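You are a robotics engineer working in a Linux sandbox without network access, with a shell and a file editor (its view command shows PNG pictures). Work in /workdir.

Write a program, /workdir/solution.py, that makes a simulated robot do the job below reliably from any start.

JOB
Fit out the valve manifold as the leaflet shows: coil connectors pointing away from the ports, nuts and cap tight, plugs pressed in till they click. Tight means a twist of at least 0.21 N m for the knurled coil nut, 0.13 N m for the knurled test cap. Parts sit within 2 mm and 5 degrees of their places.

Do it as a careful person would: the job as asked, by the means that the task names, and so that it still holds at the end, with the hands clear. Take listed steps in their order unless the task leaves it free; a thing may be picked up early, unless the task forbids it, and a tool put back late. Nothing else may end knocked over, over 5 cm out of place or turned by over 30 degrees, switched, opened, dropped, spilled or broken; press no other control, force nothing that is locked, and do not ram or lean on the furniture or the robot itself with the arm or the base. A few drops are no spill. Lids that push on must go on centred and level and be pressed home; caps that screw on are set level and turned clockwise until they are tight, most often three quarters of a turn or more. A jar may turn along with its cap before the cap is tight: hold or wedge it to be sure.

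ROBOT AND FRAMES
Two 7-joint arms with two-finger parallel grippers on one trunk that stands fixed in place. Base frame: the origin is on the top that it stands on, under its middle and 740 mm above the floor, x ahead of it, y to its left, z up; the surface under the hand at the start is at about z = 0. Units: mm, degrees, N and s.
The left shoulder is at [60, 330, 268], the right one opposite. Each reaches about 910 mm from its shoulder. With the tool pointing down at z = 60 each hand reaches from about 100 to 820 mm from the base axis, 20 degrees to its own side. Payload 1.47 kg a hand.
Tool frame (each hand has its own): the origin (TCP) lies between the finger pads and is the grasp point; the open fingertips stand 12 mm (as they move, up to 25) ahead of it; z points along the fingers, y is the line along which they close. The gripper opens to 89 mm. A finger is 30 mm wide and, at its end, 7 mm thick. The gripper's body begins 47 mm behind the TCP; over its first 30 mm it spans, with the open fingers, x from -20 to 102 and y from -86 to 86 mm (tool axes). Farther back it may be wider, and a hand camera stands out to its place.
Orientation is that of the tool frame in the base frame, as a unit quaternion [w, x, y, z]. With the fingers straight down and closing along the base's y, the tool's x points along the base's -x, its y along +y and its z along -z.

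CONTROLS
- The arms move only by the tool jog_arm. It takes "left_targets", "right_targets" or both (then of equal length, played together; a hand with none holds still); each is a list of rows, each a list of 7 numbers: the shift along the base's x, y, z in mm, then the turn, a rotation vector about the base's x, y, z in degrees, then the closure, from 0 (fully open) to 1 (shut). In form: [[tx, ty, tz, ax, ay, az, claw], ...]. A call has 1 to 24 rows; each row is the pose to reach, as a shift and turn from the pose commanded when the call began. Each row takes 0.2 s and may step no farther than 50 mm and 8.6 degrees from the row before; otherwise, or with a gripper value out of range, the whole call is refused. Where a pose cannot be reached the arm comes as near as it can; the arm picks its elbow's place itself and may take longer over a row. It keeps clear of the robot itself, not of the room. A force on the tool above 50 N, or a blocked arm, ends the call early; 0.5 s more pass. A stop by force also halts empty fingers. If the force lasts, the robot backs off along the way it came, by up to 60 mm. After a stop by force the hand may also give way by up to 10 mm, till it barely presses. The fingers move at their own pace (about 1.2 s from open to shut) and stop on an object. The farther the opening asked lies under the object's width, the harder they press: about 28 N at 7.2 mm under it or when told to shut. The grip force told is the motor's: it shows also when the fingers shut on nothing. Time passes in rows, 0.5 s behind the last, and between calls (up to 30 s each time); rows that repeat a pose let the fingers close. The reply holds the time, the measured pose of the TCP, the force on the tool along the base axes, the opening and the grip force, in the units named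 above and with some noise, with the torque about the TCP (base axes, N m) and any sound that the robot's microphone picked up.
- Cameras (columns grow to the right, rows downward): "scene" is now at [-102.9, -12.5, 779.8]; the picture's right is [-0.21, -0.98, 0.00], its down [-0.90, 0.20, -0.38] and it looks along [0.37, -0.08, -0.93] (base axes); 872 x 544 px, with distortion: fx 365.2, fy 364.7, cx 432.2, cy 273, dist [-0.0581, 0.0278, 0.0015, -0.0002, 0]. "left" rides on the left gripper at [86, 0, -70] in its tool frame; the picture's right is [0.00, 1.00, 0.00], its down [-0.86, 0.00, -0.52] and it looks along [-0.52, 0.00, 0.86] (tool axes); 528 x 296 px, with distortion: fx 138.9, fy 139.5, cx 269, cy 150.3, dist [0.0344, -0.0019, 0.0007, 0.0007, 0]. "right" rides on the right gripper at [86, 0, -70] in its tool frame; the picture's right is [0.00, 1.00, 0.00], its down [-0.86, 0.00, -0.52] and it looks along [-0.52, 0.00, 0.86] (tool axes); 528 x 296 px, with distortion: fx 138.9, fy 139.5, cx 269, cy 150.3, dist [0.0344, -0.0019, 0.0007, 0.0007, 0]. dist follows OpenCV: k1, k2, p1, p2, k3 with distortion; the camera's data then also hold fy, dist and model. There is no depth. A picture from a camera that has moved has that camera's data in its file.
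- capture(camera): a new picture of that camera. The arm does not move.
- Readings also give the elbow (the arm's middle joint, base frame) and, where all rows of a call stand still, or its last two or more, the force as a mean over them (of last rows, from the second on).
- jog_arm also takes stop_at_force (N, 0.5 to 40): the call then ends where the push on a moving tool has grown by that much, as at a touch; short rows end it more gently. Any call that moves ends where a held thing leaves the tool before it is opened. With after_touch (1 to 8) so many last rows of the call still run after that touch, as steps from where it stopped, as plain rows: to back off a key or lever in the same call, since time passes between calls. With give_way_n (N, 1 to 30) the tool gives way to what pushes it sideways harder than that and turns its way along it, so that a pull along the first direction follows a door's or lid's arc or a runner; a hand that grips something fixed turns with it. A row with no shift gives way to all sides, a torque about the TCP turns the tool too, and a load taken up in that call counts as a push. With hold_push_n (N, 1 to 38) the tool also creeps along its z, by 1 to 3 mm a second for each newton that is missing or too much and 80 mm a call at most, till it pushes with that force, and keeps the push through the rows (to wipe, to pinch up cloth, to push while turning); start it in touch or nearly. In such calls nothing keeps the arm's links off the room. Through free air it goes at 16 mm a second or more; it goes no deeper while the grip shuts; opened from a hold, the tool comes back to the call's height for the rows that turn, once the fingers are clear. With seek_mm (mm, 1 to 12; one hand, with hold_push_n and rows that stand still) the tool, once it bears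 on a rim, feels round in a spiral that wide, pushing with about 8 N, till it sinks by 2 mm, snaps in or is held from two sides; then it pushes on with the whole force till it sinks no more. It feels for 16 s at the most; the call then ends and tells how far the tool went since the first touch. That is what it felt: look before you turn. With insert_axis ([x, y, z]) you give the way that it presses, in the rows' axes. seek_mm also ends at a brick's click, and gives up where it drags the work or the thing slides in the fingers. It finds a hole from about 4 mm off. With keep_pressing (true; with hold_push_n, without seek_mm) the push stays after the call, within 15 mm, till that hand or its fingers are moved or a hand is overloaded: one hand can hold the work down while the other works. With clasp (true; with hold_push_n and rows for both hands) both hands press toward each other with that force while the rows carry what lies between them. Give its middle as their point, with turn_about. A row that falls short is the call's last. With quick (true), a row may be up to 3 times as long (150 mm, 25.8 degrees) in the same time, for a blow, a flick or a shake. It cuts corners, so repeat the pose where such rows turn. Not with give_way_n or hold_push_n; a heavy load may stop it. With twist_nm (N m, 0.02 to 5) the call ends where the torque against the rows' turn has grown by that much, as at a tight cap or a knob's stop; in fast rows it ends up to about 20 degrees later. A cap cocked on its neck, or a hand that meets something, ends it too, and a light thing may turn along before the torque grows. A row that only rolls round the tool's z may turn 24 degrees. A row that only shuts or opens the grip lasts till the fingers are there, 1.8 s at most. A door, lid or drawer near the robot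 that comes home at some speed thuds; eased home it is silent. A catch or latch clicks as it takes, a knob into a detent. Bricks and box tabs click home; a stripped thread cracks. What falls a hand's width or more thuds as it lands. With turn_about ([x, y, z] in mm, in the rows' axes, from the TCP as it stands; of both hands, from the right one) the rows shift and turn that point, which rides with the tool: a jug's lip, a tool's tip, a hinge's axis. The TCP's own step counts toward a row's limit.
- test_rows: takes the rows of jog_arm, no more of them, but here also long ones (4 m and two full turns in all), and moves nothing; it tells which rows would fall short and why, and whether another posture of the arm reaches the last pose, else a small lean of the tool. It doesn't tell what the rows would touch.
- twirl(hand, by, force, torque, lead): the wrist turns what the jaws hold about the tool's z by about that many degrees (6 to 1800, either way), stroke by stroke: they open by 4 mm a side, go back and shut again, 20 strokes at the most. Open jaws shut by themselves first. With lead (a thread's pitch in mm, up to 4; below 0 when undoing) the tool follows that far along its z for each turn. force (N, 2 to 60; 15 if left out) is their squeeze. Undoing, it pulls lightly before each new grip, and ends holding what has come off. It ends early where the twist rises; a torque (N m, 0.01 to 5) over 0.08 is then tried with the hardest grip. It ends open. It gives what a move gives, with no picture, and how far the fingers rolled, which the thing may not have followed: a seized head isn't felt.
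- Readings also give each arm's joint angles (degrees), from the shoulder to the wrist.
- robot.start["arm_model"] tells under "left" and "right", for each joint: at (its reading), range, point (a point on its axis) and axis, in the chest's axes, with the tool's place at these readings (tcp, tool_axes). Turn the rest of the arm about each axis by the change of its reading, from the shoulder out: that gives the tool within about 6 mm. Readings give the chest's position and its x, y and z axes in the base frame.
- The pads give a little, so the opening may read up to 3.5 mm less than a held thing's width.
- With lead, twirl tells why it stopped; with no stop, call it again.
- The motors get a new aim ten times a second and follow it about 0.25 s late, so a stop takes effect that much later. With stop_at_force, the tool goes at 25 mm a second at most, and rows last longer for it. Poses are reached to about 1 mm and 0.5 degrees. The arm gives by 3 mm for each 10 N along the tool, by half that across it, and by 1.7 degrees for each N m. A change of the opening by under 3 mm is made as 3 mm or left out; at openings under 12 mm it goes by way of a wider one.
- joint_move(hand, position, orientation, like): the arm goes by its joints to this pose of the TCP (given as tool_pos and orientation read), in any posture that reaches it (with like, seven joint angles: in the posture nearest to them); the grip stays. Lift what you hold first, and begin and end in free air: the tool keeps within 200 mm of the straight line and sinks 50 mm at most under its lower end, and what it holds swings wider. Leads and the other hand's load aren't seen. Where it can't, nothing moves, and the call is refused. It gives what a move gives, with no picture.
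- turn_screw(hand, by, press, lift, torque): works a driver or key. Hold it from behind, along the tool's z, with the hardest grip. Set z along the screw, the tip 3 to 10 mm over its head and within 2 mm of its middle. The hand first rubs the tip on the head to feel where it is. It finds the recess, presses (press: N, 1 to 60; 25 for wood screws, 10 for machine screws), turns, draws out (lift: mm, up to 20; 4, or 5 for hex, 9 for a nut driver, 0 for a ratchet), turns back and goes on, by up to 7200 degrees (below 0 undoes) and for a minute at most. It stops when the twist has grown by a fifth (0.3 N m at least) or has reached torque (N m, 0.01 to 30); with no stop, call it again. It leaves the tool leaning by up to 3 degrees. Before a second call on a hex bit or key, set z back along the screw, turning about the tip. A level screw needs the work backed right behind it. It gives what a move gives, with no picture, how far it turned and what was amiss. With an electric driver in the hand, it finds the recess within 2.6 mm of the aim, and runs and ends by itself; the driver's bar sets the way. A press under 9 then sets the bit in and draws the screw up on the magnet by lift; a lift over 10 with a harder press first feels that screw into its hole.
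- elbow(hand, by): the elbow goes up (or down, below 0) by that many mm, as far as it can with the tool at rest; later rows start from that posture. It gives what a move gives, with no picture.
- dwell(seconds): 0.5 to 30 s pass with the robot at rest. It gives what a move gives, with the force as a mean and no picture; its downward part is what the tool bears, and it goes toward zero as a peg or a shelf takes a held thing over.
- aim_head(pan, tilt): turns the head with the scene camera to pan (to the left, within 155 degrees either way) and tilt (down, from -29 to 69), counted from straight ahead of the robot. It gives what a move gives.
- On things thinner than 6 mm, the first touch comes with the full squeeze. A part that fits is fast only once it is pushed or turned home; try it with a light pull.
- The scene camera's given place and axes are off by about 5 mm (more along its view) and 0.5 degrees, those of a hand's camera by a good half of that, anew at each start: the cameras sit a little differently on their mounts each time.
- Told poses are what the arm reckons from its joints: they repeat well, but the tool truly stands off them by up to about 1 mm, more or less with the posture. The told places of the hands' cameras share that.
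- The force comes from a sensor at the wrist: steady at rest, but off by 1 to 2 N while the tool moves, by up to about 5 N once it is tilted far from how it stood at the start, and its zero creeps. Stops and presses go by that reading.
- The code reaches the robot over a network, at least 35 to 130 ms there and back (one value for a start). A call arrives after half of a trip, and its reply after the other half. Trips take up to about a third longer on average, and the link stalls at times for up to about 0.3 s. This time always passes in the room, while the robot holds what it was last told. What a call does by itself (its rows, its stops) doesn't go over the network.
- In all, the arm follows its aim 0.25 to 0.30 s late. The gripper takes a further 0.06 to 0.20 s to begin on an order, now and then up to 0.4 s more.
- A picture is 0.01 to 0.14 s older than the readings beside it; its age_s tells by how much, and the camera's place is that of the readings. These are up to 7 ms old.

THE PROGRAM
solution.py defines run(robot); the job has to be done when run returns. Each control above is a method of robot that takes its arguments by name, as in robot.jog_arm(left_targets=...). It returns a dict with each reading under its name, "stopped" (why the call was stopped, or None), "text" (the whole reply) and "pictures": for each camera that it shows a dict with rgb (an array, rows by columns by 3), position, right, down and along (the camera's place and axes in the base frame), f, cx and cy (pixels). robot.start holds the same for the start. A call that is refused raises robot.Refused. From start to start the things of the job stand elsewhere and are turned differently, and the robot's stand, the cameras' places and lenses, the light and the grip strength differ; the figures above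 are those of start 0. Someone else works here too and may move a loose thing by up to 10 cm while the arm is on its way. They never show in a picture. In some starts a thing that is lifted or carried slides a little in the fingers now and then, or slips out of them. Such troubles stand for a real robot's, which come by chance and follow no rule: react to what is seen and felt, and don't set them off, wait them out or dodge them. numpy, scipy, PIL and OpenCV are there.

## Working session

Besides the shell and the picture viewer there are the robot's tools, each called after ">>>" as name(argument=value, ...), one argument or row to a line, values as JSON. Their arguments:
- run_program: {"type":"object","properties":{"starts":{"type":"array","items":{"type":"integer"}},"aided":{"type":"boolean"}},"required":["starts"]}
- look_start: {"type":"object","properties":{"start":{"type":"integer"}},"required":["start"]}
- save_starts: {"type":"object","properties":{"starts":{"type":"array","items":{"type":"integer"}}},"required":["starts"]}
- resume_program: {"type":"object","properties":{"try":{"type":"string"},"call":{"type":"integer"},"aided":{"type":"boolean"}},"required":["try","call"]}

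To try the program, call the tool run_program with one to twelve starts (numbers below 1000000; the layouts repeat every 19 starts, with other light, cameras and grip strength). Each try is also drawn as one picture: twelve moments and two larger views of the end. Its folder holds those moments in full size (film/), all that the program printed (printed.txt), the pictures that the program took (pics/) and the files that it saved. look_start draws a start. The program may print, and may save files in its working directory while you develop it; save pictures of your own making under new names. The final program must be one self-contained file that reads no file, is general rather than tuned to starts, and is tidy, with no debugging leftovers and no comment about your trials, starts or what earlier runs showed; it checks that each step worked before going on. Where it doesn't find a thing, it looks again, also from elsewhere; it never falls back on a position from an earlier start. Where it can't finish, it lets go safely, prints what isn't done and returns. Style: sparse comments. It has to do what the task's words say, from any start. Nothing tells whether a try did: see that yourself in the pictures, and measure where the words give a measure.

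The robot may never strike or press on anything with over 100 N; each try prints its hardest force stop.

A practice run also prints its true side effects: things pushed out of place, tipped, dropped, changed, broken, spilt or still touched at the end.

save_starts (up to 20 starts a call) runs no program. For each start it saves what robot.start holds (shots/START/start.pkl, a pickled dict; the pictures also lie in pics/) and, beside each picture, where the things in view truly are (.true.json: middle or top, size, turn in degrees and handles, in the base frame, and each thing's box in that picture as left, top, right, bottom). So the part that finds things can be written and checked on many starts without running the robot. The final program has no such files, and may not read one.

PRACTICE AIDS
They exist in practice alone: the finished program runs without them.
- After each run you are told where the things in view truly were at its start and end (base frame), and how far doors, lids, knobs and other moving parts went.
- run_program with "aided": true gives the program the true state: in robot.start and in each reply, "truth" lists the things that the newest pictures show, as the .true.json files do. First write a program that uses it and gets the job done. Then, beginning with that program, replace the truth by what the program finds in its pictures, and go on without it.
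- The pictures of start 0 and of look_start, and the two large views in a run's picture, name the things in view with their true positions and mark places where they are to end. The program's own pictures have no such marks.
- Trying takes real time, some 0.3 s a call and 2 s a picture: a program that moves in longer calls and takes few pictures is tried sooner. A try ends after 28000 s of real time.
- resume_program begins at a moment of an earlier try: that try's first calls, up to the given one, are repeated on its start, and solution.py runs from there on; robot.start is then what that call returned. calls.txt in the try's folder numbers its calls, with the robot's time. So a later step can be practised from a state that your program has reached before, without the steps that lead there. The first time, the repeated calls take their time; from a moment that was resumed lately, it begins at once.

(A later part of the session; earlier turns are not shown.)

```bash
cd /workdir && cat src/c_arm.py src/d_bench.py
```

```text
class Arm:
    def __init__(self, robot, side):
        self.robot, self.side = robot, side
        self.sign = 1 if side == 'left' else -1
        self.state = robot.start
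        self.model = robot.start['arm_model'][side]
        self.shoulder = np.add(robot.start['chest position'], self.model['point'][0])
        self.base = self.shoulder[:2]
        self.opening = self.width
        self.camera_error = np.zeros(6)
        self.parked = False
        self.heard = ''
        self.held = None

    def read(self, name):
        return np.array(self.state[f'{self.side}_{name}'], float)

    @property
    def position(self):
        return self.read('tool_pos')

    @property
    def axes(self):
        return Rotation.from_quat(np.roll(self.read('orientation'), -1)).as_matrix()

    @property
    def width(self):
        return float(self.read('width'))

    @property
    def force(self):
        mean = self.state.get(f'{self.side}_mean force')
        return self.read('ft_force') if mean is None else np.array(mean, float)

    @property
    def pose(self):
        yaw, tilt, _ = Rotation.from_matrix(self.axes @ DOWN).as_euler('ZYX', degrees=True)
        rough = 180 + self.sign * self.read('joint angles')[6]
        swing = rough + wrap(yaw - bearing(self.position[:2] - self.base) - rough)
        return np.r_[self.position, swing, tilt]

    @property
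    def load(self):
        return self.held.placed(self.position, self.axes)

    @property
    def claw(self):
        return float(np.clip(1 - (self.opening - 1) / 87.8, 0, 1))

    def yaw(self, poses):
        return poses[..., 3] + bearing(poses[..., :2] - self.base)

    def frame(self, pose):
        return pose[:3], tool_axes(self.yaw(pose), pose[4])

    def poses(self, positions, yaws, tilt):
        swings = (yaws - bearing(positions[..., :2] - self.base)) % 360
        return np.concatenate([positions, np.stack(np.broadcast_arrays(swings, tilt), -1)], -1)

    def wrists(self, poses):
        """Middles of the wrist joint, which stands off the tool's axis toward the shoulder."""
        along = tool_axes(self.yaw(poses), poses[:, 4])[:, :, 2]
        behind = poses[:, :3] - 247 * along
        aside = np.cross(along, np.cross(self.shoulder - behind, along))
        return behind + aside * 76 / np.maximum(norm(aside), 76)[:, None]

    def hulls(self):
        return [self.position + piece @ self.axes.T for piece in hand_solids(self.width)]

    def call(self, name, **arguments):
        self.state = getattr(self.robot, name)(**arguments)
        self.heard += str(self.state.get('heard') or '')
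        self.parked = False
        return self.state['stopped']

    def jog(self, rows, **options):
        return self.call('jog_arm', **{f'{self.side}_targets': np.asarray(rows, float).tolist()}, **options)

    def shift(self, offset, step=45.0, **options):
        """Moves by an offset from the commanded pose and settles."""
        count = int(np.clip(np.ceil(norm(offset) / step), 1, 22))
        shares = np.minimum(np.arange(1, count + 3) / count, 1)
        return self.jog([[*(share * np.asarray(offset)), 0, 0, 0, self.claw] for share in shares], **options)

    def turn(self, angle, pivot=None, step=23.5, **options):
        """Turns about the upright line through the TCP, or through the pivot, once the fingers are set."""
        if pivot is not None:
            step, options['turn_about'] = min(step, 8.2), [*(pivot[:2] - self.position[:2]), 0]
        angles = np.linspace(0, angle, int(np.ceil(abs(angle) / step)) + 1)
        return self.jog([[0, 0, 0, 0, 0, turn, self.claw] for turn in [*angles, angle]], **options)

    def grip(self, opening, offset=None):
        """Sets the fingers, after a small shift if one is given."""
        rows = [] if offset is None else [[*offset, 0, 0, 0, self.claw]] * 2
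        if opening != self.opening:
            self.opening = opening
            self.jog(rows + [[*(np.zeros(3) if offset is None else offset), 0, 0, 0, self.claw]])

    def sample(self, waypoints, step=44.0):
        """Poses along the waypoints, no more than one row apart."""
        poses, last = [], self.pose
        for pose in np.asarray(waypoints, float):
            if poses and np.allclose(pose, last):
                continue
            fine = last + np.linspace(0, 1, 21)[:, None] * (pose - last)
            turn = 20 * np.abs(np.diff(np.unwrap(self.yaw(fine), period=360))).max()
            count = int(max(norm(pose[:3] - last[:3]) / step, np.hypot(turn, pose[4] - last[4]) / 7.6)) + 1
            poses += [last + (pose - last) * (i + 1) / count for i in range(count)]
            last = pose
        return np.array(poses)

    def rows(self, poses, position, axes):
        turns = Rotation.from_matrix(tool_axes(self.yaw(poses), poses[:, 4]) @ axes.T).as_rotvec(degrees=True)
        for i in range(1, len(turns)):
            other = turns[i] * (1 - 360 / max(norm(turns[i]), 1e-6))
            if norm(other - turns[i - 1]) < norm(turns[i] - turns[i - 1]):
                turns[i] = other
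        return np.c_[poses[:, :3] - position, turns, np.full(len(poses), self.claw)]

    def follow(self, waypoints, step=44.0, **options):
        """Runs through the waypoints; True if the hand got to the last one."""
        poses = self.sample(waypoints, step)
        poses = np.vstack([poses, poses[-1]])
        position, axes = self.position, self.axes
        for part in np.array_split(poses, np.ceil(len(poses) / 22)):
            if self.jog(self.rows(part, position, axes), **options) or norm(self.position - part[-1, :3]) > 8:
                return False
            position, axes = self.frame(part[-1])
        error = self.pose - poses[-1]
        return norm(error[:3]) < 3 and norm(error[3:]) < 3

    def can_follow(self, waypoints):
        poses = self.sample(waypoints)
        keep = np.unique(np.linspace(0, len(poses) - 1, 24).round().astype(int))
        rows = self.rows(poses, self.position, self.axes)[keep]
        try:
            return 'fall short' not in self.robot.test_rows(**{f'{self.side}_targets': rows.tolist()})['text']
        except self.robot.Refused:
            return False

    def route(self, goal):
        """Waypoints up, along the lane between the bases and the leaflet, and down to the goal."""
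        start, goal = self.pose, np.asarray(goal, float)
        height = max(TRAVEL_Z, min(start[2], goal[2]))
        over_start, over_goal = start.copy(), goal.copy()
        over_start[2], over_goal[2] = start[2] if start[2] > height - 15 else height, max(goal[2], height)
        if norm(goal[:2] - start[:2]) < 130 and norm(goal[3:] - start[3:]) < 25:
            return [over_start, over_goal, goal]
        first, last = (np.r_[pose[:4], np.clip(pose[4], -30, 28)] for pose in (over_start, over_goal))
        lane = [np.r_[np.clip(pose[0], *LANE), pose[1:]] for pose in (first, last)]
        return [over_start, first, *lane, last, over_goal, goal]

    def rise(self):
        if self.position[2] < TRAVEL_Z - 5:
            self.shift([0, 0, TRAVEL_Z - self.position[2]])

    def travel(self, goal):
        """Goes to the goal, with a second go if the arm falls short on the way."""
        return self.follow(self.route(goal)) or (not self.state['stopped'] and self.follow(self.route(goal)))

    def straighten(self):
        """Brings the elbow back above the line from the base to the hand."""
        joints = self.read('joint angles')
        if self.read('elbow')[2] < 480 or abs(joints[4]) > 25:
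            pose = self.pose
            like = [-self.sign * bearing(pose[:2] - self.base), -10, 0, 120, 0, 70, self.sign * (pose[3] - 180)]
            try:
                self.call('joint_move', hand=self.side, position=self.position.tolist(),
                          orientation=self.read('orientation').tolist(), like=[float(q) for q in like])
            except self.robot.Refused:
                pass

    def park(self):
        if not self.parked:
            self.travel([LANE[0], self.base[1] + 310 * self.sign, 250, 180, 0])
            self.straighten()
            self.parked = True



@dataclass(frozen=True)
class Handling:
    """Gripped width, fingertip height over the foot, play on letting go, foot height when home and on entering."""
    width: float
    fingertips: float
    play: float
    seat: float
    entry: float
    thread: float = 0.0
    torque: float = 0.0

    @property
    def opening(self):
        return self.width + 16

    @property
    def release(self):
        return self.width + self.play


HANDLING = {
    'coil': Handling(38, 22, 8, 43, 97),
    'nut': Handling(28, 3, 7, 87, 97, thread=7.8, torque=0.21),
    'cap': Handling(22, 3, 7, 51.3, 63, thread=6.2, torque=0.13),
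    'plug': Handling(15, 12.5, 4, 26, DECK),
}
OVER_CONNECTOR = 38.0
LEAFLET_STEPS = [
    *(('coil', colour, stem) for colour, stem in zip(('grey', 'green', 'grey'), STEMS)),
    *(('nut', 'grey', stem) for stem in STEMS),
    ('cap', 'yellow', TEST_POINT),
    *(('plug', colour, port) for colour, port in zip(('red', 'blue', 'yellow', 'yellow'), PORTS)),
]
# Distances that the hand needs from each kind of thing, and that it would like to have.
CLEARANCE = {'leaflet': (0, 40), 'column': (1, 30), 'shoulder': (0, 30), 'mast': (3, 25), 'manifold': (1, 6),
             'mat': (1, 2)}
TILTS = (0, -12, -20, -25, -30, -38, 15, 28)


def hinge(part):
    """The level line about which a fallen part tips toward upright, and the angle to its next rest."""
    up = part.axes[2]
    goal = np.eye(3)[0 if up[2] < -0.5 or (part.kind == 'coil' and abs(up[1]) > 0.5) else 2]
    line = np.cross(goal, up)
    most = 75 if part.kind == 'plug' and part.round else 95
    return part.axes @ line / norm(line), min(np.degrees(np.arccos(goal @ up)), most)


def handling_of(part):
    if part.upright:
        return HANDLING[part.kind]
    return replace(HANDLING[part.kind], width=round(np.ptp(np.vstack(part.hulls()) @ hinge(part)[0])))


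class Bench:
    """What is known of the table, and the ways of looking at it."""

    def __init__(self, robot):
        self.robot = robot
        self.arms = [Arm(robot, 'left'), Arm(robot, 'right')]
        self.furniture = [Thing('mast', np.zeros(3)), *(Thing('column', np.r_[arm.base, 0]) for arm in self.arms)]
        self.manifold, self.head_error = None, np.zeros(6)
        self.loose, self.filled, self.doubted = [], [], []
        self.upset = set()

    @property
    def fixtures(self):
        return self.furniture + [self.manifold, replace(self.manifold, kind='mat')]

    @property
    def fitted(self):
        return [self.on_manifold(seat) for seat in self.filled]

    @property
    def screens(self):
        """What hides the table in a picture; the blank margin at the leaflet's foot does not."""
        return [replace(thing, origin=thing.to_world([0, 0, 16 * (thing.kind == 'leaflet')]))
                for thing in self.fixtures + self.fitted]

    @property
    def wanted(self):
        return [kind for kind in HANDLING if any(kind == step[0] for step in LEAFLET_STEPS[len(self.filled):])]

    def on_manifold(self, seat):
        return seat.placed(self.manifold.origin, self.manifold.axes)

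    def use(self, arm):
        for other in self.arms:
            if other is not arm:
                other.park()

    def view(self, arm=None, screens=None):
        camera = arm.side if arm else 'scene'
        picture = self.robot.capture(camera=camera)['pictures'][camera]
        screens = self.screens if screens is None else screens
        veiled = [thing for thing in screens if thing.kind == 'mat' and self.upset & {'cap', 'plug'}]
        hulls = [hull for thing in screens if thing not in veiled for hull in thing.hulls()]
        for other in self.arms:
            hulls += [hull for index, hull in enumerate(other.hulls()) if other is not arm or index not in (1, 2)]
        view = View(picture, arm.camera_error if arm else self.head_error, hulls)
        for mat in veiled:
            view.veil(mat)
        return view

    def overviews(self, screens=None):
        self.use(None)
        for pan in (0, 45, -45):
            self.robot.aim_head(pan=pan, tilt=64)
            yield self.view(screens=screens)

    def locate_manifold(self):
        yaws = self.manifold.yaw + np.arange(-40, 41, 4) if self.filled else range(0, 360, 4)
        for view in self.overviews(self.furniture):
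            manifold = find_manifold(view, yaws)
            if manifold.score > 0.7:
                self.manifold = fit_manifold([view], manifold)[0]
                return view
        raise Failure('the manifold was not found')

    def survey(self):
        """Finds everything with the head camera, then corrects that by what the hand cameras see."""
        view = self.locate_manifold()
        leaflet = find_leaflet(view)
        self.furniture += [leaflet] * bool(leaflet.score > 0.3)
        self.note(self.view())
        manifold = max((self.calibrate(arm) for arm in self.arms), key=lambda thing: thing.score)
        offset, self.manifold = manifold.origin - self.manifold.origin, manifold
        self.head_error = np.r_[offset @ view.axes, 0, 0, 0]
        for thing in [leaflet, *self.loose]:
            thing.origin = thing.origin + offset

    def calibrate(self, arm):
        """Learns how the hand camera sits on its mount by looking at the manifold from several sides."""
        for _ in range(2):
            self.use(arm)
            x, y = np.clip(self.manifold.origin[0] + 55, *LANE), self.manifold.origin[1]
            views = []
            for z, swing in ((TRAVEL_Z, 180), (TRAVEL_Z, 280), (140, 230), (140, 130), (TRAVEL_Z, 80)):
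                arm.follow([[x, y, z, swing, 0]] if views else arm.route([x, y, z, swing, 0]))
                views.append(self.view(arm, self.furniture))
            rough = max((find_manifold(view, [self.manifold.yaw]) for view in views), key=lambda thing: thing.score)
            manifold, arm.camera_error = fit_manifold(views, rough, 7, calibrate=True)
            if manifold.score > 0.5:
                return manifold
            self.locate_manifold()
        raise Failure(f'the {arm.side} hand camera does not see the manifold')

    def track_manifold(self, arm):
        """Measures the manifold anew from where the hand is; it can slide on the table."""
        view = self.view(arm, self.fitted + [arm.load])
        seen = max((fit_manifold([view], self.manifold, reach)[0] for reach in (3, 7)), key=lambda thing: thing.score)
        if seen.score < 0.45:
            self.locate_manifold()
            raise Mishap('the manifold is not where it was')
        self.manifold = seen

    def plausible(self, part):
        return (-70 < part.centre[0] < 560 and abs(part.centre[1] - self.manifold.origin[1]) < 650
                and all(thing.distance(part.centre) > 6 for thing in self.fixtures))

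    def note(self, view):
        """Brings the list of loose parts up to date with a picture; the closer look counts."""
< truncated lines 344-346 >
...> 0.85 * old.grain for old in self.doubted):
                part.score *= 0.6
        kept = []
        for part in self.loose:
            grain = view.grain(part.centre)
            visible = view.open_at(view.project(part.centre)) and view.covers(part.centre)
            confirmed = part.grain == 0 and any(norm(part.centre - new.centre) < 22 for new in fresh)
            if not visible or grain > max(1.25 * part.grain, 0 if confirmed else 2.0):
                kept.append(part)
        self.loose = kept + [part for part in fresh if all(norm(part.centre - old.centre) > 22 for old in kept)]

    def matching(self, seat, score=0.0):
        return [part for part in self.loose if (part.kind, part.colour) == (seat.kind, seat.colour) and part.score > score]

    def lookouts(self):
        """Takes one new look after another, with the head and with the hands."""
        yield next(self.overviews())
        for arm in sorted(self.arms, key=lambda arm: norm(arm.base - self.manifold.origin[:2])):
            self.use(arm)
            for x, y, swing in ((150, 690, 180), (330, 480, 180), (380, 150, 240), (230, 0, 180)):
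                arm.travel([x, y * arm.sign, 280, 180 + (swing - 180) * arm.sign, 0])
                yield self.view(arm)
        yield from self.overviews()

    def search(self, seat):
        """Lists of loose parts that could go on this seat: known ones, those of further looks, doubtful ones."""
        sure = 0.7 if seat.colour == 'grey' and seat.kind not in self.upset else 0.55
        yield self.matching(seat, sure)
        for view in self.lookouts():
            self.note(view)
            yield self.matching(seat, sure)
        self.upset.add(seat.kind)
        yield self.matching(seat)


@dataclass
class Move:
    cost: float
    arm: Arm = None
    part: Thing = None
    pick: np.ndarray = None
    place: np.ndarray = None
    stroke: float = 0.0
    home: bool = False
    anyhow: bool = False


def cheapest(moves):
    return min(moves, key=lambda move: move.cost, default=Move(np.inf))


class Planner:
    """Chooses the arm and the hand poses that take a part to its place with the most room to spare."""

    def __init__(self, bench):
        self.bench = bench
        self.tested, self.shunned = [], []

    @staticmethod
    def grasps(arm, thing, tilt):
        handling = HANDLING[thing.kind]
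        yaws, heights = bearing(thing.origin[:2] - arm.base) + np.linspace(*SWING, 21), np.full(21, handling.fingertips)
        if thing.kind == 'coil':
            yaws, heights = thing.yaw + np.array([0, 180, 90, 270]), np.repeat([handling.fingertips, OVER_CONNECTOR], 2)
        # Right beside its own base the hand has to stay farther out and use the edge of the pads.
        edge = np.clip(101 - norm(thing.origin[:2] - arm.base), 0, 10)
        pinch = np.array([-0.15 * tilt - edge, 0, fingertip(handling.width)])
        heights = heights + (15 + np.sign(tilt) * pinch[0]) * abs(heading(tilt)[1])
        positions = thing.origin + np.outer(heights, [0, 0, 1]) - tool_axes(yaws, tilt) @ pinch
        return arm.poses(positions, yaws, tilt)

    def costs(self, arm, poses, opening, part):
        wrists = arm.wrists(poses)
        span, off_middle = norm(wrists - arm.shoulder), np.abs(poses[:, 3] - 180) / (180 - SWING[0])
        costs = (np.maximum(150 - span, 0) / 30) ** 2 + (np.maximum(span - 600, 0) / 30) ** 2 + 0.2 * off_middle ** 4
        costs += 4 * off_middle * np.clip((175 - norm(poses[:, :2] - arm.base)) / 80, 0, 1)
        costs += np.clip(-arm.sign * poses[:, 1] / 80, 0, 1) * np.clip((190 - poses[:, 0]) / 60, 0, 1)
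        costs[(span < 100) | (span > 650) | (off_middle > 1.04)] = np.inf
        for tested_arm, pose, reached in self.tested:
            if tested_arm is arm and not reached:
                costs += np.where(self.alike(poses, pose), np.inf, 0.4 * (norm(poses[:, :3] - pose[:3]) < 25))
        costs += sum(1.5 * self.alike(poses, pose) for shunned_arm, pose in self.shunned if shunned_arm is arm)
        live = np.isfinite(costs)
        if not live.any():
            return costs
        axes = tool_axes(arm.yaw(poses[live]), poses[live, 4])
        points = poses[live, None, :3] + hand_points(opening) @ axes.transpose(0, 2, 1)
        costs[live] += np.where(points[..., 2].min(1) < 0.5, np.inf, 0)
        shoulders = [Thing('shoulder', np.r_[other.base, 0]) for other in self.bench.arms if other is not arm]
        fitted = self.bench.fitted
        for thing in self.bench.fixtures + shoulders + fitted + self.bench.loose:
            least, ample = CLEARANCE.get(thing.kind, (0.5, 4) if thing in fitted else (1.5, 14))
            if thing not in self.bench.furniture + shoulders:
                costs[thing.distance(wrists) < 70] = np.inf
            if thing is part or thing.distance(poses[:, :3]).min() > (350 if thing.kind in CLEARANCE else 180):
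                continue
            top = max(hull[:, 2].max() for hull in thing.hulls())
            low = points[:, points[..., 2].min(0) < top + ample]
            gap = thing.distance(low).min(1, initial=np.inf)
            costs[live] += np.where(gap < least, np.inf, 1.5 * np.clip((ample - gap) / (ample - least), 0, 1) ** 2)
        return costs

    @staticmethod
    def alike(poses, pose):
        apart = np.abs(poses - pose)
        return (norm(apart[..., :3]) < 20) & (apart[..., 3] < 22) & (apart[..., 4] < 4)

    def options(self, thing, part, seated=False):
        """For each arm and tilt: the poses at the thing, their costs, and the stroke that turning is free for."""
        handling, table = HANDLING[thing.kind], {}
        for arm in self.bench.arms:
            for tilt in TILTS:
                poses, stroke = self.grasps(arm, thing, tilt), 0.0
                costs = self.costs(arm, poses, handling.release if seated else handling.opening, part)
                if seated and handling.thread:
                    strokes = np.zeros(len(poses))
                    for i in range(1, len(poses)):
                        free = max(costs[i - 1:i + 1]) < costs.min() + 1.5
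                        strokes[i] = free * (strokes[i - 1] + poses[i, 3] - poses[i - 1, 3])
                    stroke = strokes.max()
                    costs = np.where((strokes == stroke) & (stroke > 50), costs.min() + 60 / max(stroke, 1), np.inf)
                if thing.kind == 'coil':
                    costs[2:] += np.inf if seated or abs(tilt) > 15 else 0.5 + 0.04 * abs(tilt)
                lean = (0.15 if handling.thread else 0.06) if seated else 0.012
                table[arm, tilt] = poses, costs + lean * abs(tilt), stroke
        return table

    @staticmethod
    def pair(part, picks, places):
        moves = []
        for (arm, tilt), (poses, costs, _) in picks.items():
            goals, goal_costs, stroke = places[arm, tilt]
            totals = costs[:, None] + goal_costs + 0.25 * arm.parked
            if part.kind == 'coil':
                totals[~np.eye(4, dtype=bool)] = np.inf
            totals += 0.0003 * np.abs(poses[:, None, 3] - goals[:, 3])
            i, j = np.unravel_index(totals.argmin(), totals.shape)
            moves.append(Move(totals[i, j], arm, part, poses[i], goals[j], stroke))
        return cheapest(moves)

    def spots(self, part):
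        """Some free places on the table."""
        grid = np.array([(x, y, 0.0) for x in range(220, 400, 40) for y in range(-480, 481, 30)])
        things = [thing for thing in self.bench.fixtures + self.bench.loose if thing is not part]
        room = np.min([thing.distance(grid + [0, 0, 2]) for thing in things], 0)
        merit = np.minimum(room, 75) - 0.03 * norm(grid - part.origin * [1, 1, 0]) - 0.05 * np.abs(grid[:, 1])
        spots = []
        for _ in range(3 if part.upright else 5):
            spots.append(grid[merit.argmax()])
            merit[norm(grid - spots[-1]) < 130] = -np.inf
        return np.array(spots)

    def transfer(self, parts, seat):
        """The cheapest move of an upright part to the seat, or to a free spot where it can be gripped anew."""
        places = self.options(seat, None, seated=True)
        picks = {part: self.options(part, part) for part in parts}
        moves = [replace(cheapest(self.pair(part, picks[part], places) for part in parts), home=True)]

        def least(table):
            return min(costs.min() for _, costs, _ in table.values())

        part = min(parts, key=lambda part: least(picks[part]))
        if moves[0].cost > least(picks[part]) + least(places) + 1.1:
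            for spot in self.spots(part):
                for yaw in (0,) if part.round else (0, 90, -90):
                    there = self.options(Thing(part.kind, spot, spin(yaw)), part)
                    moves.append(self.pair(part, picks[part], there))
                    moves[-1].cost += 0.8 + self.pair(part, there, places).cost
        return cheapest(moves)

    @staticmethod
    def clasp(arm, part, yaw, tilt, end):
        """The pose that grips a fallen part as deeply as the table allows at both tilts, and that depth."""
        frames, offsets = (tool_axes(yaw, tilt), tool_axes(yaw, end)), np.linspace(-10, 10, 21)
        turned = part.moved(np.r_[0, 0, 0, (end - tilt) * frames[0][:, 1]])
        heights = part.centre[2] - 2, turned.centre[2] - turned.lowest + 3
        depths = np.min([(height - 15 * abs(axes[2, 0]) - offsets * axes[2, 0]) / -axes[2, 2]
                         for height, axes in zip(heights, frames)], 0).clip(None, 8)
        i = (depths - 0.1 * np.abs(offsets)).argmax()
        position = part.centre - frames[0] @ [offsets[i], 0, fingertip(handling_of(part).width) - depths[i]]
        return arm.poses(position, yaw, tilt), depths[i]

    @staticmethod
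    def landings(arm, held, tilt, spots):
        """Poses at this tilt that put the held thing down on the spots."""
        axes = tool_axes(0, tilt)
        height = max(-held.placed(np.zeros(3), axes).lowest, 2 + 15 * abs(axes[2, 0]) - 25 * axes[2, 2])
        yaws = (bearing(spots[:, :2] - arm.base)[:, None] + np.linspace(*SWING, 11)).ravel()
        positions = (np.repeat(spots, 11, 0) - tool_axes(yaws, tilt) @ held.centre) * [1, 1, 0] + [0, 0, height]
        return arm.poses(positions, yaws, tilt)

    def tumble(self, part):
        """The cheapest move that tips a fallen part toward upright, or takes it to where that can be done."""
        (line, angle), opening, spots = hinge(part), handling_of(part).opening, self.spots(part)
        leans = [(low, low + angle) for low in (-38, -30, -22) if low + angle < 61]
        ways = [(bearing(line) - 90 + turn, leans) for turn in (range(0, 360, 45) if part.round else (0,))]
        ways += [(yaw + 180, [lean[::-1] for lean in leans]) for yaw, _ in ways]
        moves = []
        for arm in self.bench.arms:
            for yaw, leans in ways:
                for tilt, end in [*leans, (0, 0), (-25, -25)]:
                    pick, depth = self.clasp(arm, part, yaw, tilt, end)
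                    cost = self.costs(arm, pick[None], opening, part)[0] + (0.15 * (8 - depth) if end != tilt else 4)
                    if cost < cheapest(moves).cost:
                        places = self.landings(arm, part.relative(*arm.frame(pick)), end, spots)
                        totals = cost + self.costs(arm, places, opening, part)
                        if end == tilt:
                            totals += self.costs(arm, places + [0, 0, 8, 0, leans[0][0] - tilt], opening, part)
                        moves.append(Move(totals.min(), arm, part, pick, places[totals.argmin()]))
        return cheapest(moves)

    def fetch(self, part):
        """The cheapest move that takes a small part out of a tight corner, gripped anyhow."""
        moves, spots, handling = [], self.spots(part), handling_of(part)
        swings, offsets = (grid.ravel() for grid in np.meshgrid(np.linspace(*SWING, 29), [-9, 0, 9]))
        for arm in self.bench.arms:
            for tilt in (0, -20, 20, -35, 35):
                yaws, (cos, sin) = bearing(part.centre[:2] - arm.base) + swings, heading(tilt)
                depths = (part.centre[2] - MAT - 2 - 15 * abs(sin) - offsets * sin) / cos
                pinches = np.c_[offsets, 0 * offsets, fingertip(handling.width) - depths]
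                picks = arm.poses(part.centre - np.einsum('nij,nj->ni', tool_axes(yaws, tilt), pinches), yaws, tilt)
                costs = self.costs(arm, picks, handling.opening, part) + 0.04 * np.abs(offsets) + 0.01 * abs(tilt)
                costs += np.where(depths < 1, np.inf, 0.2 * np.maximum(6 - depths, 0))
                if costs.min() < cheapest(moves).cost:
                    pick = picks[costs.argmin()]
                    places = self.landings(arm, part.relative(*arm.frame(pick)), tilt, spots)
                    totals = costs.min() + self.costs(arm, places, handling.opening, part)
                    moves.append(Move(totals.min(), arm, part, pick, places[totals.argmin()], anyhow=True))
        return cheapest(moves)

    def sidelong(self, arm, above):
        """A pose from which the camera sees what lies below from another side."""
        poses = np.r_[above[:4], np.clip(above[4], -30, 0)] + np.outer([0, -40, 40, -70, 70], [0, 0, 0, 1, 0])
        return poses[(self.costs(arm, poses, round(arm.opening), None) + [3, 1, 1, 0, 0]).argmin()]

    def reaches(self, arm, pose, stroke=0.0):
        for tested_arm, tested, reached in self.tested:
            if tested_arm is arm and self.alike(pose, tested):
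                return reached
        reached = arm.can_follow([*arm.route(pose), pose - [0, 0, 0, stroke, 0]])
        if not reached and not arm.parked:
            arm.park()
            return self.reaches(arm, pose, stroke)
        self.tested.append((arm, pose, reached))
        return reached

    def plan(self, parts, seat):
        """The next move that brings one of the parts nearer to the seat, or None."""
        upright = [part for part in parts if part.upright]
        for _ in range(24):
            move = self.transfer(upright, seat) if upright else Move(np.inf)
            if np.isinf(move.cost):
                move = cheapest(self.tumble(part) for part in parts if not part.upright)
            if np.isinf(move.cost):
                move = cheapest(self.fetch(part) for part in parts if part.kind != 'coil')
            if np.isinf(move.cost):
                return None
            self.bench.use(move.arm)
            if self.reaches(move.arm, move.pick) and self.reaches(move.arm, move.place, move.stroke):
                return move
        return None

    def aside(self, arm):
        """A pose that puts what the hand holds down on a free spot."""
        poses = self.landings(arm, arm.held, arm.pose[4], self.spots(arm.load))
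        costs = self.costs(arm, poses, handling_of(arm.load).opening, None)
        return next((pose for pose in poses[costs.argsort()[:8]] if self.reaches(arm, pose)), poses[costs.argmin()])
```

```bash
cd /workdir && cat src/e_job.py
```

```text
class Fitter:
    def __init__(self, robot):
        self.bench = Bench(robot)
        self.planner = Planner(self.bench)
        self.glances = []

    def is_ambiguous(self, kind):
        return kind == 'coil' or kind in self.bench.upset

    def approach(self, seat):
        """Looks down on a part for the seat and plans its move from what is seen there."""
        move = next(filter(None, (self.planner.plan(parts, seat) for parts in self.bench.search(seat))), None)
        if not move:
            raise Mishap(f'no {seat.kind} was found that a hand can take')
        arm, above, self.glances = move.arm, raised(move.pick, TRAVEL_Z - move.pick[2]), []
        arm.grip(handling_of(move.part).opening)
        for pose in [self.planner.sidelong(arm, above), above] if self.is_ambiguous(seat.kind) else [above]:
            arm.travel(pose)
            self.glances.append(self.bench.view(arm))
        self.bench.note(self.glances[-1])
        near = [part for part in self.bench.matching(seat) if norm(part.centre - move.part.centre) < 25]
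        if not near:
            self.bench.doubted.append(move.part)
        move = self.planner.plan(near, seat)
        if not move:
            raise Mishap('the part is not where it was seen')
        return move

    def examine(self, arm, expected):
        """Measures the part from close by, unless it is hidden there, and makes sure that it lies as expected."""
        view = self.bench.view(arm)
        self.bench.loose.remove(expected)
        part = rate(view, fit(view, expected, (5.0, 3.0, 1.5, 1.5)))
        if part.score < 0.45 and view.open_at(view.project(np.vstack(expected.hulls()))).mean() < 0.75:
            return expected
        if self.is_ambiguous(expected.kind):
            earlier = (*self.glances, *expected.views[:4])
            other = identify(view, part.centre, self.bench.wanted, self.bench.upset, earlier)
            if other and other.score > rate(view, part, earlier).score + 0.01 and not other.lies_like(part):
                self.bench.loose.append(replace(other, grain=0.0, views=(view, *earlier)))
                raise Mishap('the part lies otherwise than it seemed')
        if part.score < 0.45 or norm(part.centre - expected.centre) > 6 or part.colour != expected.colour:
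            self.bench.doubted.append(expected)
            raise Mishap('the part is not where it was seen')
        return part

    def grasp(self, move):
        arm, handling = move.arm, handling_of(move.part)
        arm.grip(handling.opening)
        if not arm.travel(raised(move.pick, 45)):
            self.planner.tested.insert(0, (arm, move.pick, False))
            raise Mishap('the hand did not get over the part')
        part = self.examine(arm, move.part)
        pose = self.aim(arm, move.pick, move.part.relative(*arm.frame(move.pick)), part)
        if not arm.follow([raised(pose, 30), pose], stop_at_force=6):
            self.bench.upset.add(part.kind)
            if arm.state['stopped']:
                self.planner.shunned.append((arm, move.pick))
            else:
                self.planner.tested.insert(0, (arm, move.pick, False))
            raise Mishap('the hand did not get down to the part')
        arm.grip(0)
        # A coil that stands askew between the pads reads too wide.
        least, most = (-3, 0.7 if part.kind == 'coil' else 3) if part.upright else (-9, 3)
        if not (arm.width > 10 if move.anyhow else least < arm.width - handling.width < most):
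            if arm.width > 10:
                self.bench.upset.add(part.kind)
            if part.kind == 'plug' and part.upright and arm.width > 17:
                # The fingers met the flange, so the plug stands on its head.
                self.bench.loose.append(replace(part.moved(np.r_[0, 0, 0, 0, 180, 0]), score=1.0, grain=0.0))
            raise Mishap('the fingers did not close on the part')
        held = part.relative(arm.position, arm.axes)
        arm.held = held.moved(np.r_[0, -held.centre[1], 0, 0, 0, 0])

    @staticmethod
    def aim(arm, pose, held, target):
        """The pose near this one at which the held thing is on the target."""
        yaw = arm.yaw(pose)
        if not target.round:
            yaw += bearing(target.axes @ held.placed(*arm.frame(pose)).axes[0])
        return arm.poses(target.origin - tool_axes(yaw, pose[4]) @ held.origin, yaw, pose[4])

    def check_grip(self, arm):
        if arm.width < 10 or 'left the tool' in (arm.state['stopped'] or ''):
            self.bench.upset.add(arm.held.kind)
            arm.held = None
            raise Mishap('the part slipped out of the fingers')

    def check_carry(self, arm, arrived):
        self.check_grip(arm)
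        if not arrived:
            raise Mishap('the hand did not get to its place')

    @staticmethod
    def release(arm, opening):
        arm.grip(opening)
        arm.held = None
        arm.rise()

    def set_down(self, arm, pose):
        self.check_carry(arm, arm.travel(raised(pose, 20)))
        arm.shift([0, 0, -26], stop_at_force=4)
        self.check_grip(arm)
        part = arm.load
        self.release(arm, arm.width + 16)
        self.bench.loose.append(replace(part.moved(np.r_[0, 0, -part.lowest, 0, 0, 0]), score=1.0))
        if abs(pose[4]) > 30:
            arm.park()

    def install(self, move, seat):
        arm, handling = move.arm, HANDLING[seat.kind]
        lift = handling.entry - handling.seat + 14
        goal = self.aim(arm, move.place, arm.held, self.bench.on_manifold(seat))
        self.check_carry(arm, arm.travel(raised(goal, max(lift, 150 - goal[2]))))
        self.bench.track_manifold(arm)
        target = self.bench.on_manifold(seat)
        goal = self.aim(arm, move.place, arm.held, target)
        self.check_carry(arm, arm.follow([raised(goal, lift)]))
        arm.heard = ''
        arm.follow([raised(goal, lift - 6), raised(goal, -3)], stop_at_force=10 if seat.kind == 'coil' else 6)
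        self.check_grip(arm)
        if handling.thread:
            self.start_thread(arm, goal, move.stroke)
            self.tighten(arm, goal, target, move.stroke)
        elif seat.kind == 'plug':
            self.press(arm, goal)
        else:
            self.slide(arm, goal)
        self.release(arm, handling.release)
        self.bench.filled.append(seat)

    def seek(self, arm):
        """Feels around for the opening that the part may have missed."""
        arm.jog([[0, 0, 0, 0, 0, 0, arm.claw]] * 3, hold_push_n=9, seek_mm=4, insert_axis=[0, 0, -1])
        self.check_grip(arm)

    def slide(self, arm, goal):
        if arm.position[2] > goal[2] + 12:
            self.seek(arm)
            arm.shift([0, 0, goal[2] - 3 - arm.position[2]], stop_at_force=10)
        if arm.position[2] > goal[2] + 12:
            raise Mishap('the coil did not go down over its stem')

    def press(self, arm, goal):
        def clicked():
            return arm.heard.rfind('snap') > arm.heard.rfind('pop')

        if not clicked() and arm.position[2] > goal[2] + 5:
            self.seek(arm)
        for _ in range(12):
            if clicked() or arm.force[2] > 28:
                break
            arm.shift([0, 0, -2], step=1)
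        if not clicked():
            raise Mishap('the plug did not click home')

    @staticmethod
    def is_fast(arm):
        """Tries the part with a light pull."""
        height = arm.position[2]
        for _ in range(4):
            arm.shift([0, 0, 2.5 + 0.35 * max(arm.force[2], 0)])
            if arm.position[2] > height + 2 or arm.force[2] < -3:
                break
        fast = arm.position[2] <= height + 2
        arm.shift([0, 0, 0.35 * arm.force[2] if fast else height - arm.position[2]])
        return fast

    def start_thread(self, arm, goal, stroke):
        """Turns the part under a light push until it holds against a pull."""
        angle = min(stroke, 170)
        for attempt in range(3):
            if attempt:
                arm.shift([0, 0, 8])
                arm.turn(angle, arm.load.origin)
                arm.shift([0, 0, -16], stop_at_force=6)
            if attempt or arm.position[2] > goal[2] + HANDLING[arm.held.kind].thread + 1.3:
                self.seek(arm)
            arm.shift([0, 0, -1.8])
            arm.turn(-angle, arm.load.origin)
            self.check_grip(arm)
            if self.is_fast(arm):
                return
        self.bench.upset.add(arm.held.kind)
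        raise Mishap('the thread did not catch')

    def tighten(self, arm, goal, target, stroke):
        """Screws the part down stroke by stroke, then slowly to well over its least torque."""
        handling, leaning = HANDLING[target.kind], abs(goal[4]) > 1
        stroke = min(stroke, 170) if leaning else stroke
        target = Thing(target.kind, np.r_[arm.load.origin[:2], target.origin[2]])
        held, arm.held = target.relative(*arm.frame(self.planner.grasps(arm, target, goal[4])[0])), None
        snug, reserve = False, 0.085
        for _ in range(50):
            pivot = target.origin if leaning else None
            arm.opening = handling.release
            arm.turn(min(goal[3] - arm.pose[3], 50 if snug else 360), pivot)
            arm.grip(0, 0.8 * (raised(self.aim(arm, arm.pose, held, target), 1.5)[:3] - arm.position))
            if abs(arm.width - handling.width) > 5:
                break
            centre = arm.position + arm.axes @ held.origin
            if not snug:
                snug = bool(arm.turn(-stroke, pivot, twist_nm=0.08))
            elif arm.turn(-50, pivot, step=2.5, twist_nm=handling.torque + reserve):
                return
            else:
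                # Either it was not snug yet or the pads slip at that torque.
                snug, reserve = False, max(0.7 * reserve, 0.02)
            target.origin[:2] += 0.5 * ((centre + arm.position + arm.axes @ held.origin) / 2 - target.origin)[:2]
        raise Failure(f'the {target.kind} did not get tight')

    def free_hands(self):
        """Takes the hands up out of the work and puts down what they hold."""
        for arm in self.bench.arms:
            if arm.held and arm.position[2] < TRAVEL_Z - 5 and arm.shift([0, 0, 15], stop_at_force=25):
                arm.held = None
            if not arm.held:
                arm.grip(max(arm.opening, arm.width + 6 * (arm.opening == 0)))
            arm.rise()
        for arm in self.bench.arms:
            if arm.held:
                try:
                    self.set_down(arm, self.planner.aside(arm))
                except Mishap:
                    if arm.held:
                        arm.shift([0, 0, -arm.load.lowest - 5], stop_at_force=4)
                        self.release(arm, arm.width + 16)

    def fit(self, kind, colour, place):
        seat, trouble = Thing(kind, np.r_[place, HANDLING[kind].seat], colour=colour), f'the {kind} did not come upright'
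        for _ in range(20):
            try:
                move = self.approach(self.bench.on_manifold(seat))
                self.grasp(move)
                if move.home:
                    return self.install(move, seat)
                self.set_down(move.arm, move.place)
            except Mishap as mishap:
                trouble = mishap
                self.recover()
        raise Failure(trouble)

    def recover(self):
        self.free_hands()
        for arm in self.bench.arms:
            if not arm.parked:
                self.bench.note(self.bench.view(arm))


def run(robot):
    fitter, steps = Fitter(robot), list(LEAFLET_STEPS)
    try:
        fitter.bench.survey()
        while steps:
            fitter.fit(*steps[0])
            steps.pop(0)
    except (Failure, robot.Refused) as failure:
        fitter.free_hands()
        print(f'Stopped: {failure}. Not done:', ', '.join(f'{colour} {kind}' for kind, colour, _ in steps))
    fitter.bench.use(None)
```

```bash
cd /workdir && sed -n 118,146p src/b_vision.py; echo -------; sed -n 158,170p src/d_bench.py; echo -------; cat src/dev.py; echo ------; cat x5.py; echo -----; cat ev.sh sh.sh; cat fall.py; cat t39.py
```

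```text
        return Thing(self.kind, centre + twist[:3] + turn @ (self.origin - centre), turn @ self.axes, self.colour)

    def spun(self, yaw):
        return self.moved(np.r_[0, 0, 0, 0, 0, yaw])

    def hulls(self):
        return [self.to_world(solid.vertices()) for solid in SHAPES[self.kind]]

    def distance(self, points):
        own = self.to_own(points)
        return np.min([solid.distance(own) for solid in self.solids], 0)


class View:
    """A picture with its camera; pixels behind known obstacles are marked as blocked."""

    def __init__(self, picture, error=np.zeros(6), screens=()):
        self.picture, self.error = picture, error
        self.origin, self.axes = self.camera(error)
        rgb = picture['rgb'].astype(np.float32) + 1
        self.rgb = rgb / np.median(rgb[:len(rgb) * 2 // 3].reshape(-1, 3), 0).astype(np.float32)
        self.shade = self.rgb.min(2)
        self.blocked, self.mat = self.mask(screens), None

    def mask(self, hulls):
        mask = np.zeros(self.shade.shape, np.uint8)
        for vertices in hulls:
            ahead = vertices[(vertices - self.origin) @ self.axes[:, 2] > 5]
            if len(ahead) > 2:
-------

    def plausible(self, part):
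        return (-70 < part.centre[0] < 560 and abs(part.centre[1] - self.manifold.origin[1]) < 650
                and all(thing.distance(part.centre) > 6 for thing in self.fixtures))

    def note(self, view):
        """Brings the list of loose parts up to date with a picture; the closer look counts."""
        fresh = [part for part in find_parts(view, self.wanted, self.upset) if self.plausible(part)]
        for part in fresh:
            if any(norm(part.centre - old.centre) < 20 and part.grain > 0.85 * old.grain for old in self.doubted):
                part.score *= 0.6
        kept = []
        for part in self.loose:
-------

# ---------------------------------------------------------------- development harness
import builtins, pickle, time, traceback, zlib
np.set_printoptions(suppress=True, precision=1, linewidth=220)
_out = open('out.txt', 'w')
def log(*a): builtins.print(*a, file=_out, flush=True)
def print(*a):
    log('>>', *a)
    if str(a[0]).startswith(('Stopped', 'NOT')): builtins.print(*a)
class Spy:
    def __init__(s, robot):
        s._r = robot; s.start = robot.start; s.Refused = robot.Refused; s.last = dict(robot.start); s.pics = []; s.n = 0; s.t0 = time.time()
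    def __getattr__(s, name):
        def f(**k):
            t = time.time(); s.n += 1
            try: r = getattr(s._r, name)(**k)
            except s.Refused as e:
                log('#%d' % s.n, name, 'REFUSED', e); raise
            if name == 'capture':
                s.pics.append({**{a: b for a, b in s.last.items() if a not in ('pictures', 'arm_model', 'text', 'truth')}, **r, 'n': s.n})
                log('#%d' % s.n, 'capture', k['camera'], 'pic', len(s.pics) - 1)
                if 'truth' in r and k['camera'] != 'scene':
                    P = np.array(s.last[k['camera'] + '_tool_pos'])
                    for t in r['truth']:
                        if norm(P[:2] - t['centre'][:2]) < 30 and 'manifold' not in t['name']: log('   truth', t['name'], t['centre'], 'rel', t['centre'] - P, 'yaw', t['yaw'], 'tilt', t['tilt'], t['foot_top_z'])
            elif name == 'aim_head':
                log('#%d' % s.n, 'head', k)
            elif name == 'test_rows':
                log('#%d' % s.n, 'test', list(k)[0][0], r['text'].replace(' hand would fall short', '').replace('the arm would ', '').replace(' mm and 0.0 degrees', '')[:260])
            else:
                s.last = r
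                h = k.get('hand') or ('left' if 'left_targets' in k else 'right')
                q = r[h + '_orientation']; R = Rotation.from_quat(np.roll(q, -1)).as_matrix()
                e = Rotation.from_matrix(R @ DOWN).as_euler('ZYX', degrees=True)
                log('#%d' % s.n, name[:3], h[0], 't%.0f' % r['clock'], r[h + '_tool_pos'], 'yaw %.1f tilt %.1f' % tuple(e[:2]), 'F', r.get(h + '_mean force') or r[h + '_ft_force'], 'Mz', r[h + '_moment'][2], 'w', r[h + '_width'],
                    'q', np.round(r[h + '_joint angles']).astype(int).tolist(), {a: b for a, b in k.items() if 'targets' not in a and a not in ('hand', 'position', 'orientation', 'like', 'turn_about')} or '', r.get('heard') or '', (r['stopped'] or '')[:100], r.get('fingers rolled', ''))
            return r
        return f
    def dump(s):
        open('log.pkz', 'wb').write(zlib.compress(pickle.dumps(s.pics), 1)); log('real time %.0f' % (time.time() - s.t0))
def posture(t): return 'up=%s yaw %.0f' % (np.round(t.axes[2], 2), bearing(t.axes[:, 1]) - 90)
def hook(cls, name, before=None, after=None):
    old = getattr(cls, name)
    def f(*a, **k):
        if before: before(*a, **k)
        r = old(*a, **k)
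        if after: after(r, *a, **k)
        return r
    setattr(cls, name, f)
hook(Fitter, 'grasp', lambda s, m: print('move', m.part.kind, m.part.colour, m.arm.side, round(m.cost, 2), m.pick, m.place, m.stroke, m.home, '' if m.part.upright else posture(m.part)))
hook(Fitter, 'examine', after=lambda p, s, a, e: print('hover', p.kind, p.colour, '%.2f' % p.score, p.centre, posture(p), p.centre - e.centre))
hook(Bench, 'track_manifold', after=lambda r, s, a: print('track', '%.2f' % s.manifold.score, s.manifold.origin, '%.1f' % s.manifold.yaw))
hook(Bench, 'calibrate', after=lambda r, s, a: print('calib', '%.2f' % r.score, r.origin, '%.1f' % r.yaw, a.camera_error))
hook(Bench, 'note', after=lambda r, s, v: log('   loose', ' '.join('%s%s%s(%d,%d)%.2f' % (p.colour[:4], p.kind[:2], '' if p.upright else '~', *p.centre[:2], p.score) for p in s.loose)))
for _n in ('slide', 'press', 'start_thread'):
    hook(Fitter, _n, lambda s, a, g, *r: print('touch', a.position - g[:3]), lambda r, s, a, g, *x: print('in', a.position - g[:3], a.heard))
hook(Fitter, 'tighten', after=lambda r, s, a, g, *x: print('tight', a.position - g[:3]))
def _init(s, *a): Exception.__init__(s, *a); print('MISHAP', *a)
Mishap.__init__ = _init
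_run = run
def run(robot):
    spy = Spy(robot)
    try: _run(spy)
    except Exception:
        log(traceback.format_exc()); builtins.print(traceback.format_exc()[-300:])
    spy.dump()
------

_grasp, _chaos = Fitter.grasp, {}
def _slipping(self, move):
    _grasp(self, move)
    start = self.bench.robot.start; pan = start['head pan, tilt'][0] + start['left_tool_pos'][0]; arm = move.arm
    rng = _chaos.setdefault('rng', np.random.default_rng(int(abs(pan) * 10) + SEED))
    if MATDROP and move.part.kind in ('cap', 'plug') and move.home and _chaos.get('n', 0) < 3 and _chaos.get('last') != len(self.bench.filled):
        _chaos['n'] = _chaos.get('n', 0) + 1; _chaos['last'] = len(self.bench.filled)
        xy = [(rng.uniform(-50, 0), 108), (rng.uniform(-50, 0), -108), (-68, rng.uniform(-80, 80))][_chaos['n'] - 1]
        pose = self.aim(arm, move.place, arm.held, Thing(move.part.kind, self.bench.manifold.to_world([*xy, 38])))
        print('EXP mat drop', xy); arm.travel(raised(pose, 40)); arm.follow([pose], stop_at_force=5); arm.grip(arm.width + 8); arm.rise(); arm.grip(0); self.check_grip(arm)
    if not INJECT or rng.random() > CHANCE or _chaos.get('n', 0) >= MOST: return
    _chaos['n'] = _chaos.get('n', 0) + 1
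    poses = arm.sample(arm.route(raised(move.place, 150 - move.place[2])))
    k = min(int(rng.choice([2, 2, 3, 4, 5, 7, 9, 11])), len(poses) - 3)
    rows = arm.rows(poses[:k + 3], arm.position, arm.axes); rows[k:, 6] = 1 - (arm.width + 8) / 87.8
    print('EXP slip row', k); arm.jog(rows); arm.opening = 5; arm.grip(0); self.check_grip(arm)
Fitter.grasp = _slipping
SEED, CHANCE, MOST, INJECT, MATDROP = 1, 0.3, 3, True, False
-----
#!/bin/bash
grep -E '^>> (move|hover|MISHAP|STANDS|EXP|touch)|truth.*tilt [1-9]|left the tool|thud' runs/$1/out.txt | sed -E 's/(knurled|solenoid|port|coil|test) (coil |test )?(nut|cap|plug|coil)/\3/; s/rel \[[^]]*\]//; s/ q \[[^]]*\]//; s/ +/ /g; s/\. / /g; s/\.0\b//g; s/\[ /[/g; s/>> //; s/; the commanded.*//' | uniq | cut -c1-${2:-120}
#!/bin/bash
# sh.sh run pattern before after
grep -E -B$3 -A$4 -- "$2" runs/$1/out.txt | sed -E 's/ q \[[^]]*\]//; s/stopped in row ([0-9]+) \((left|right) hand\): the (force|torque).*/STOP\1 \3/; s/ tilt -?0\.[0-9]//; s/ jog//; s/, / /g; s/(knurled|solenoid|port) //' | cut -c1-${5:-150}
from rv import *
def fallen_samples(run):
    L=load('runs/'+run); man,err=calib(L); out=[]
    for i,l in enumerate(L):
        cam=list(l['pictures'])[0]
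        if cam=='scene' or i<12: continue
        p,R=armpose(l,cam)
        for t in l.get('truth',[]):
            if t['name'] in NAME and t['centre'][2]<30 and norm(p[:2]-t['centre'][:2])<35 and l[cam+'_width']>25 and p[2]-t['centre'][2]>50: out.append((run,i,t,l,err))
    return out
def crop(l,err,c,size=34,k=150):
    v=hview(l,err); u=v.project(np.array(c)); h=max(size/v.grain(np.array(c)),8)
    M=np.array([[2*h/k,0,u[0]-h],[0,2*h/k,u[1]-h]]); return cv2.warpAffine(bgr(l),M,(k,k),flags=cv2.INTER_CUBIC|cv2.WARP_INVERSE_MAP)
if __name__=='__main__':
    S=[]
    for r in glob.glob('runs/020*')+['runs/019_start10']: S+=fallen_samples(r[5:])
    pickle.dump(S,open('v/samples.pkl','wb'))
    from collections import Counter
    print(Counter((s[0],NAME[s[2]['name']],s[2]['tilt']) for s in S if s[2]['tilt']>5))
# fetch from the mat rim
from t9 import *
def one(s):
    b=bench_for(s); P=Planner(b); b.loose=[]; out=[]; t0=time.time()
    b.filled=[Thing(k,np.r_[xy,HANDLING[k].seat],colour=c) for k,c,xy in LEAFLET_STEPS[:8]]
    seat=b.on_manifold(Thing('plug',np.r_[PORTS[1],26]))
    rng=np.random.default_rng(s)
    for xy in ((-12,-107),(64,-108),(20,107),(67,30),(67,0),(-67,20),(-67,80),(80,-20),(0,120)):
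        ax=spin(rng.uniform(0,360))@[tipped(108),np.eye(3),tipped(180)][rng.choice([0,0,0,1,2])]
        p=Thing('plug',np.zeros(3),ax); p=p.moved(np.r_[b.manifold.to_world([*xy,0])[:2]-p.centre[:2],3*(abs(xy[0])<70 and abs(xy[1])<115)-p.lowest,0,0,0]); b.loose=[p]
        m=P.transfer([p],seat) if p.upright else P.tumble(p); tag='T'
        if np.isinf(m.cost): m=P.fetch(p); tag='F'
        out.append('%s %.1f %s %s'%(xy,ax[2,2],tag,show(m) if np.isfinite(m.cost) else 'FAIL'))
    return '%d %.0fs\n  '%(s,time.time()-t0)+'\n  '.join(out)
import multiprocessing as mp
for o in mp.Pool(2).map(one,[5,8,6,13]): print(o)
```

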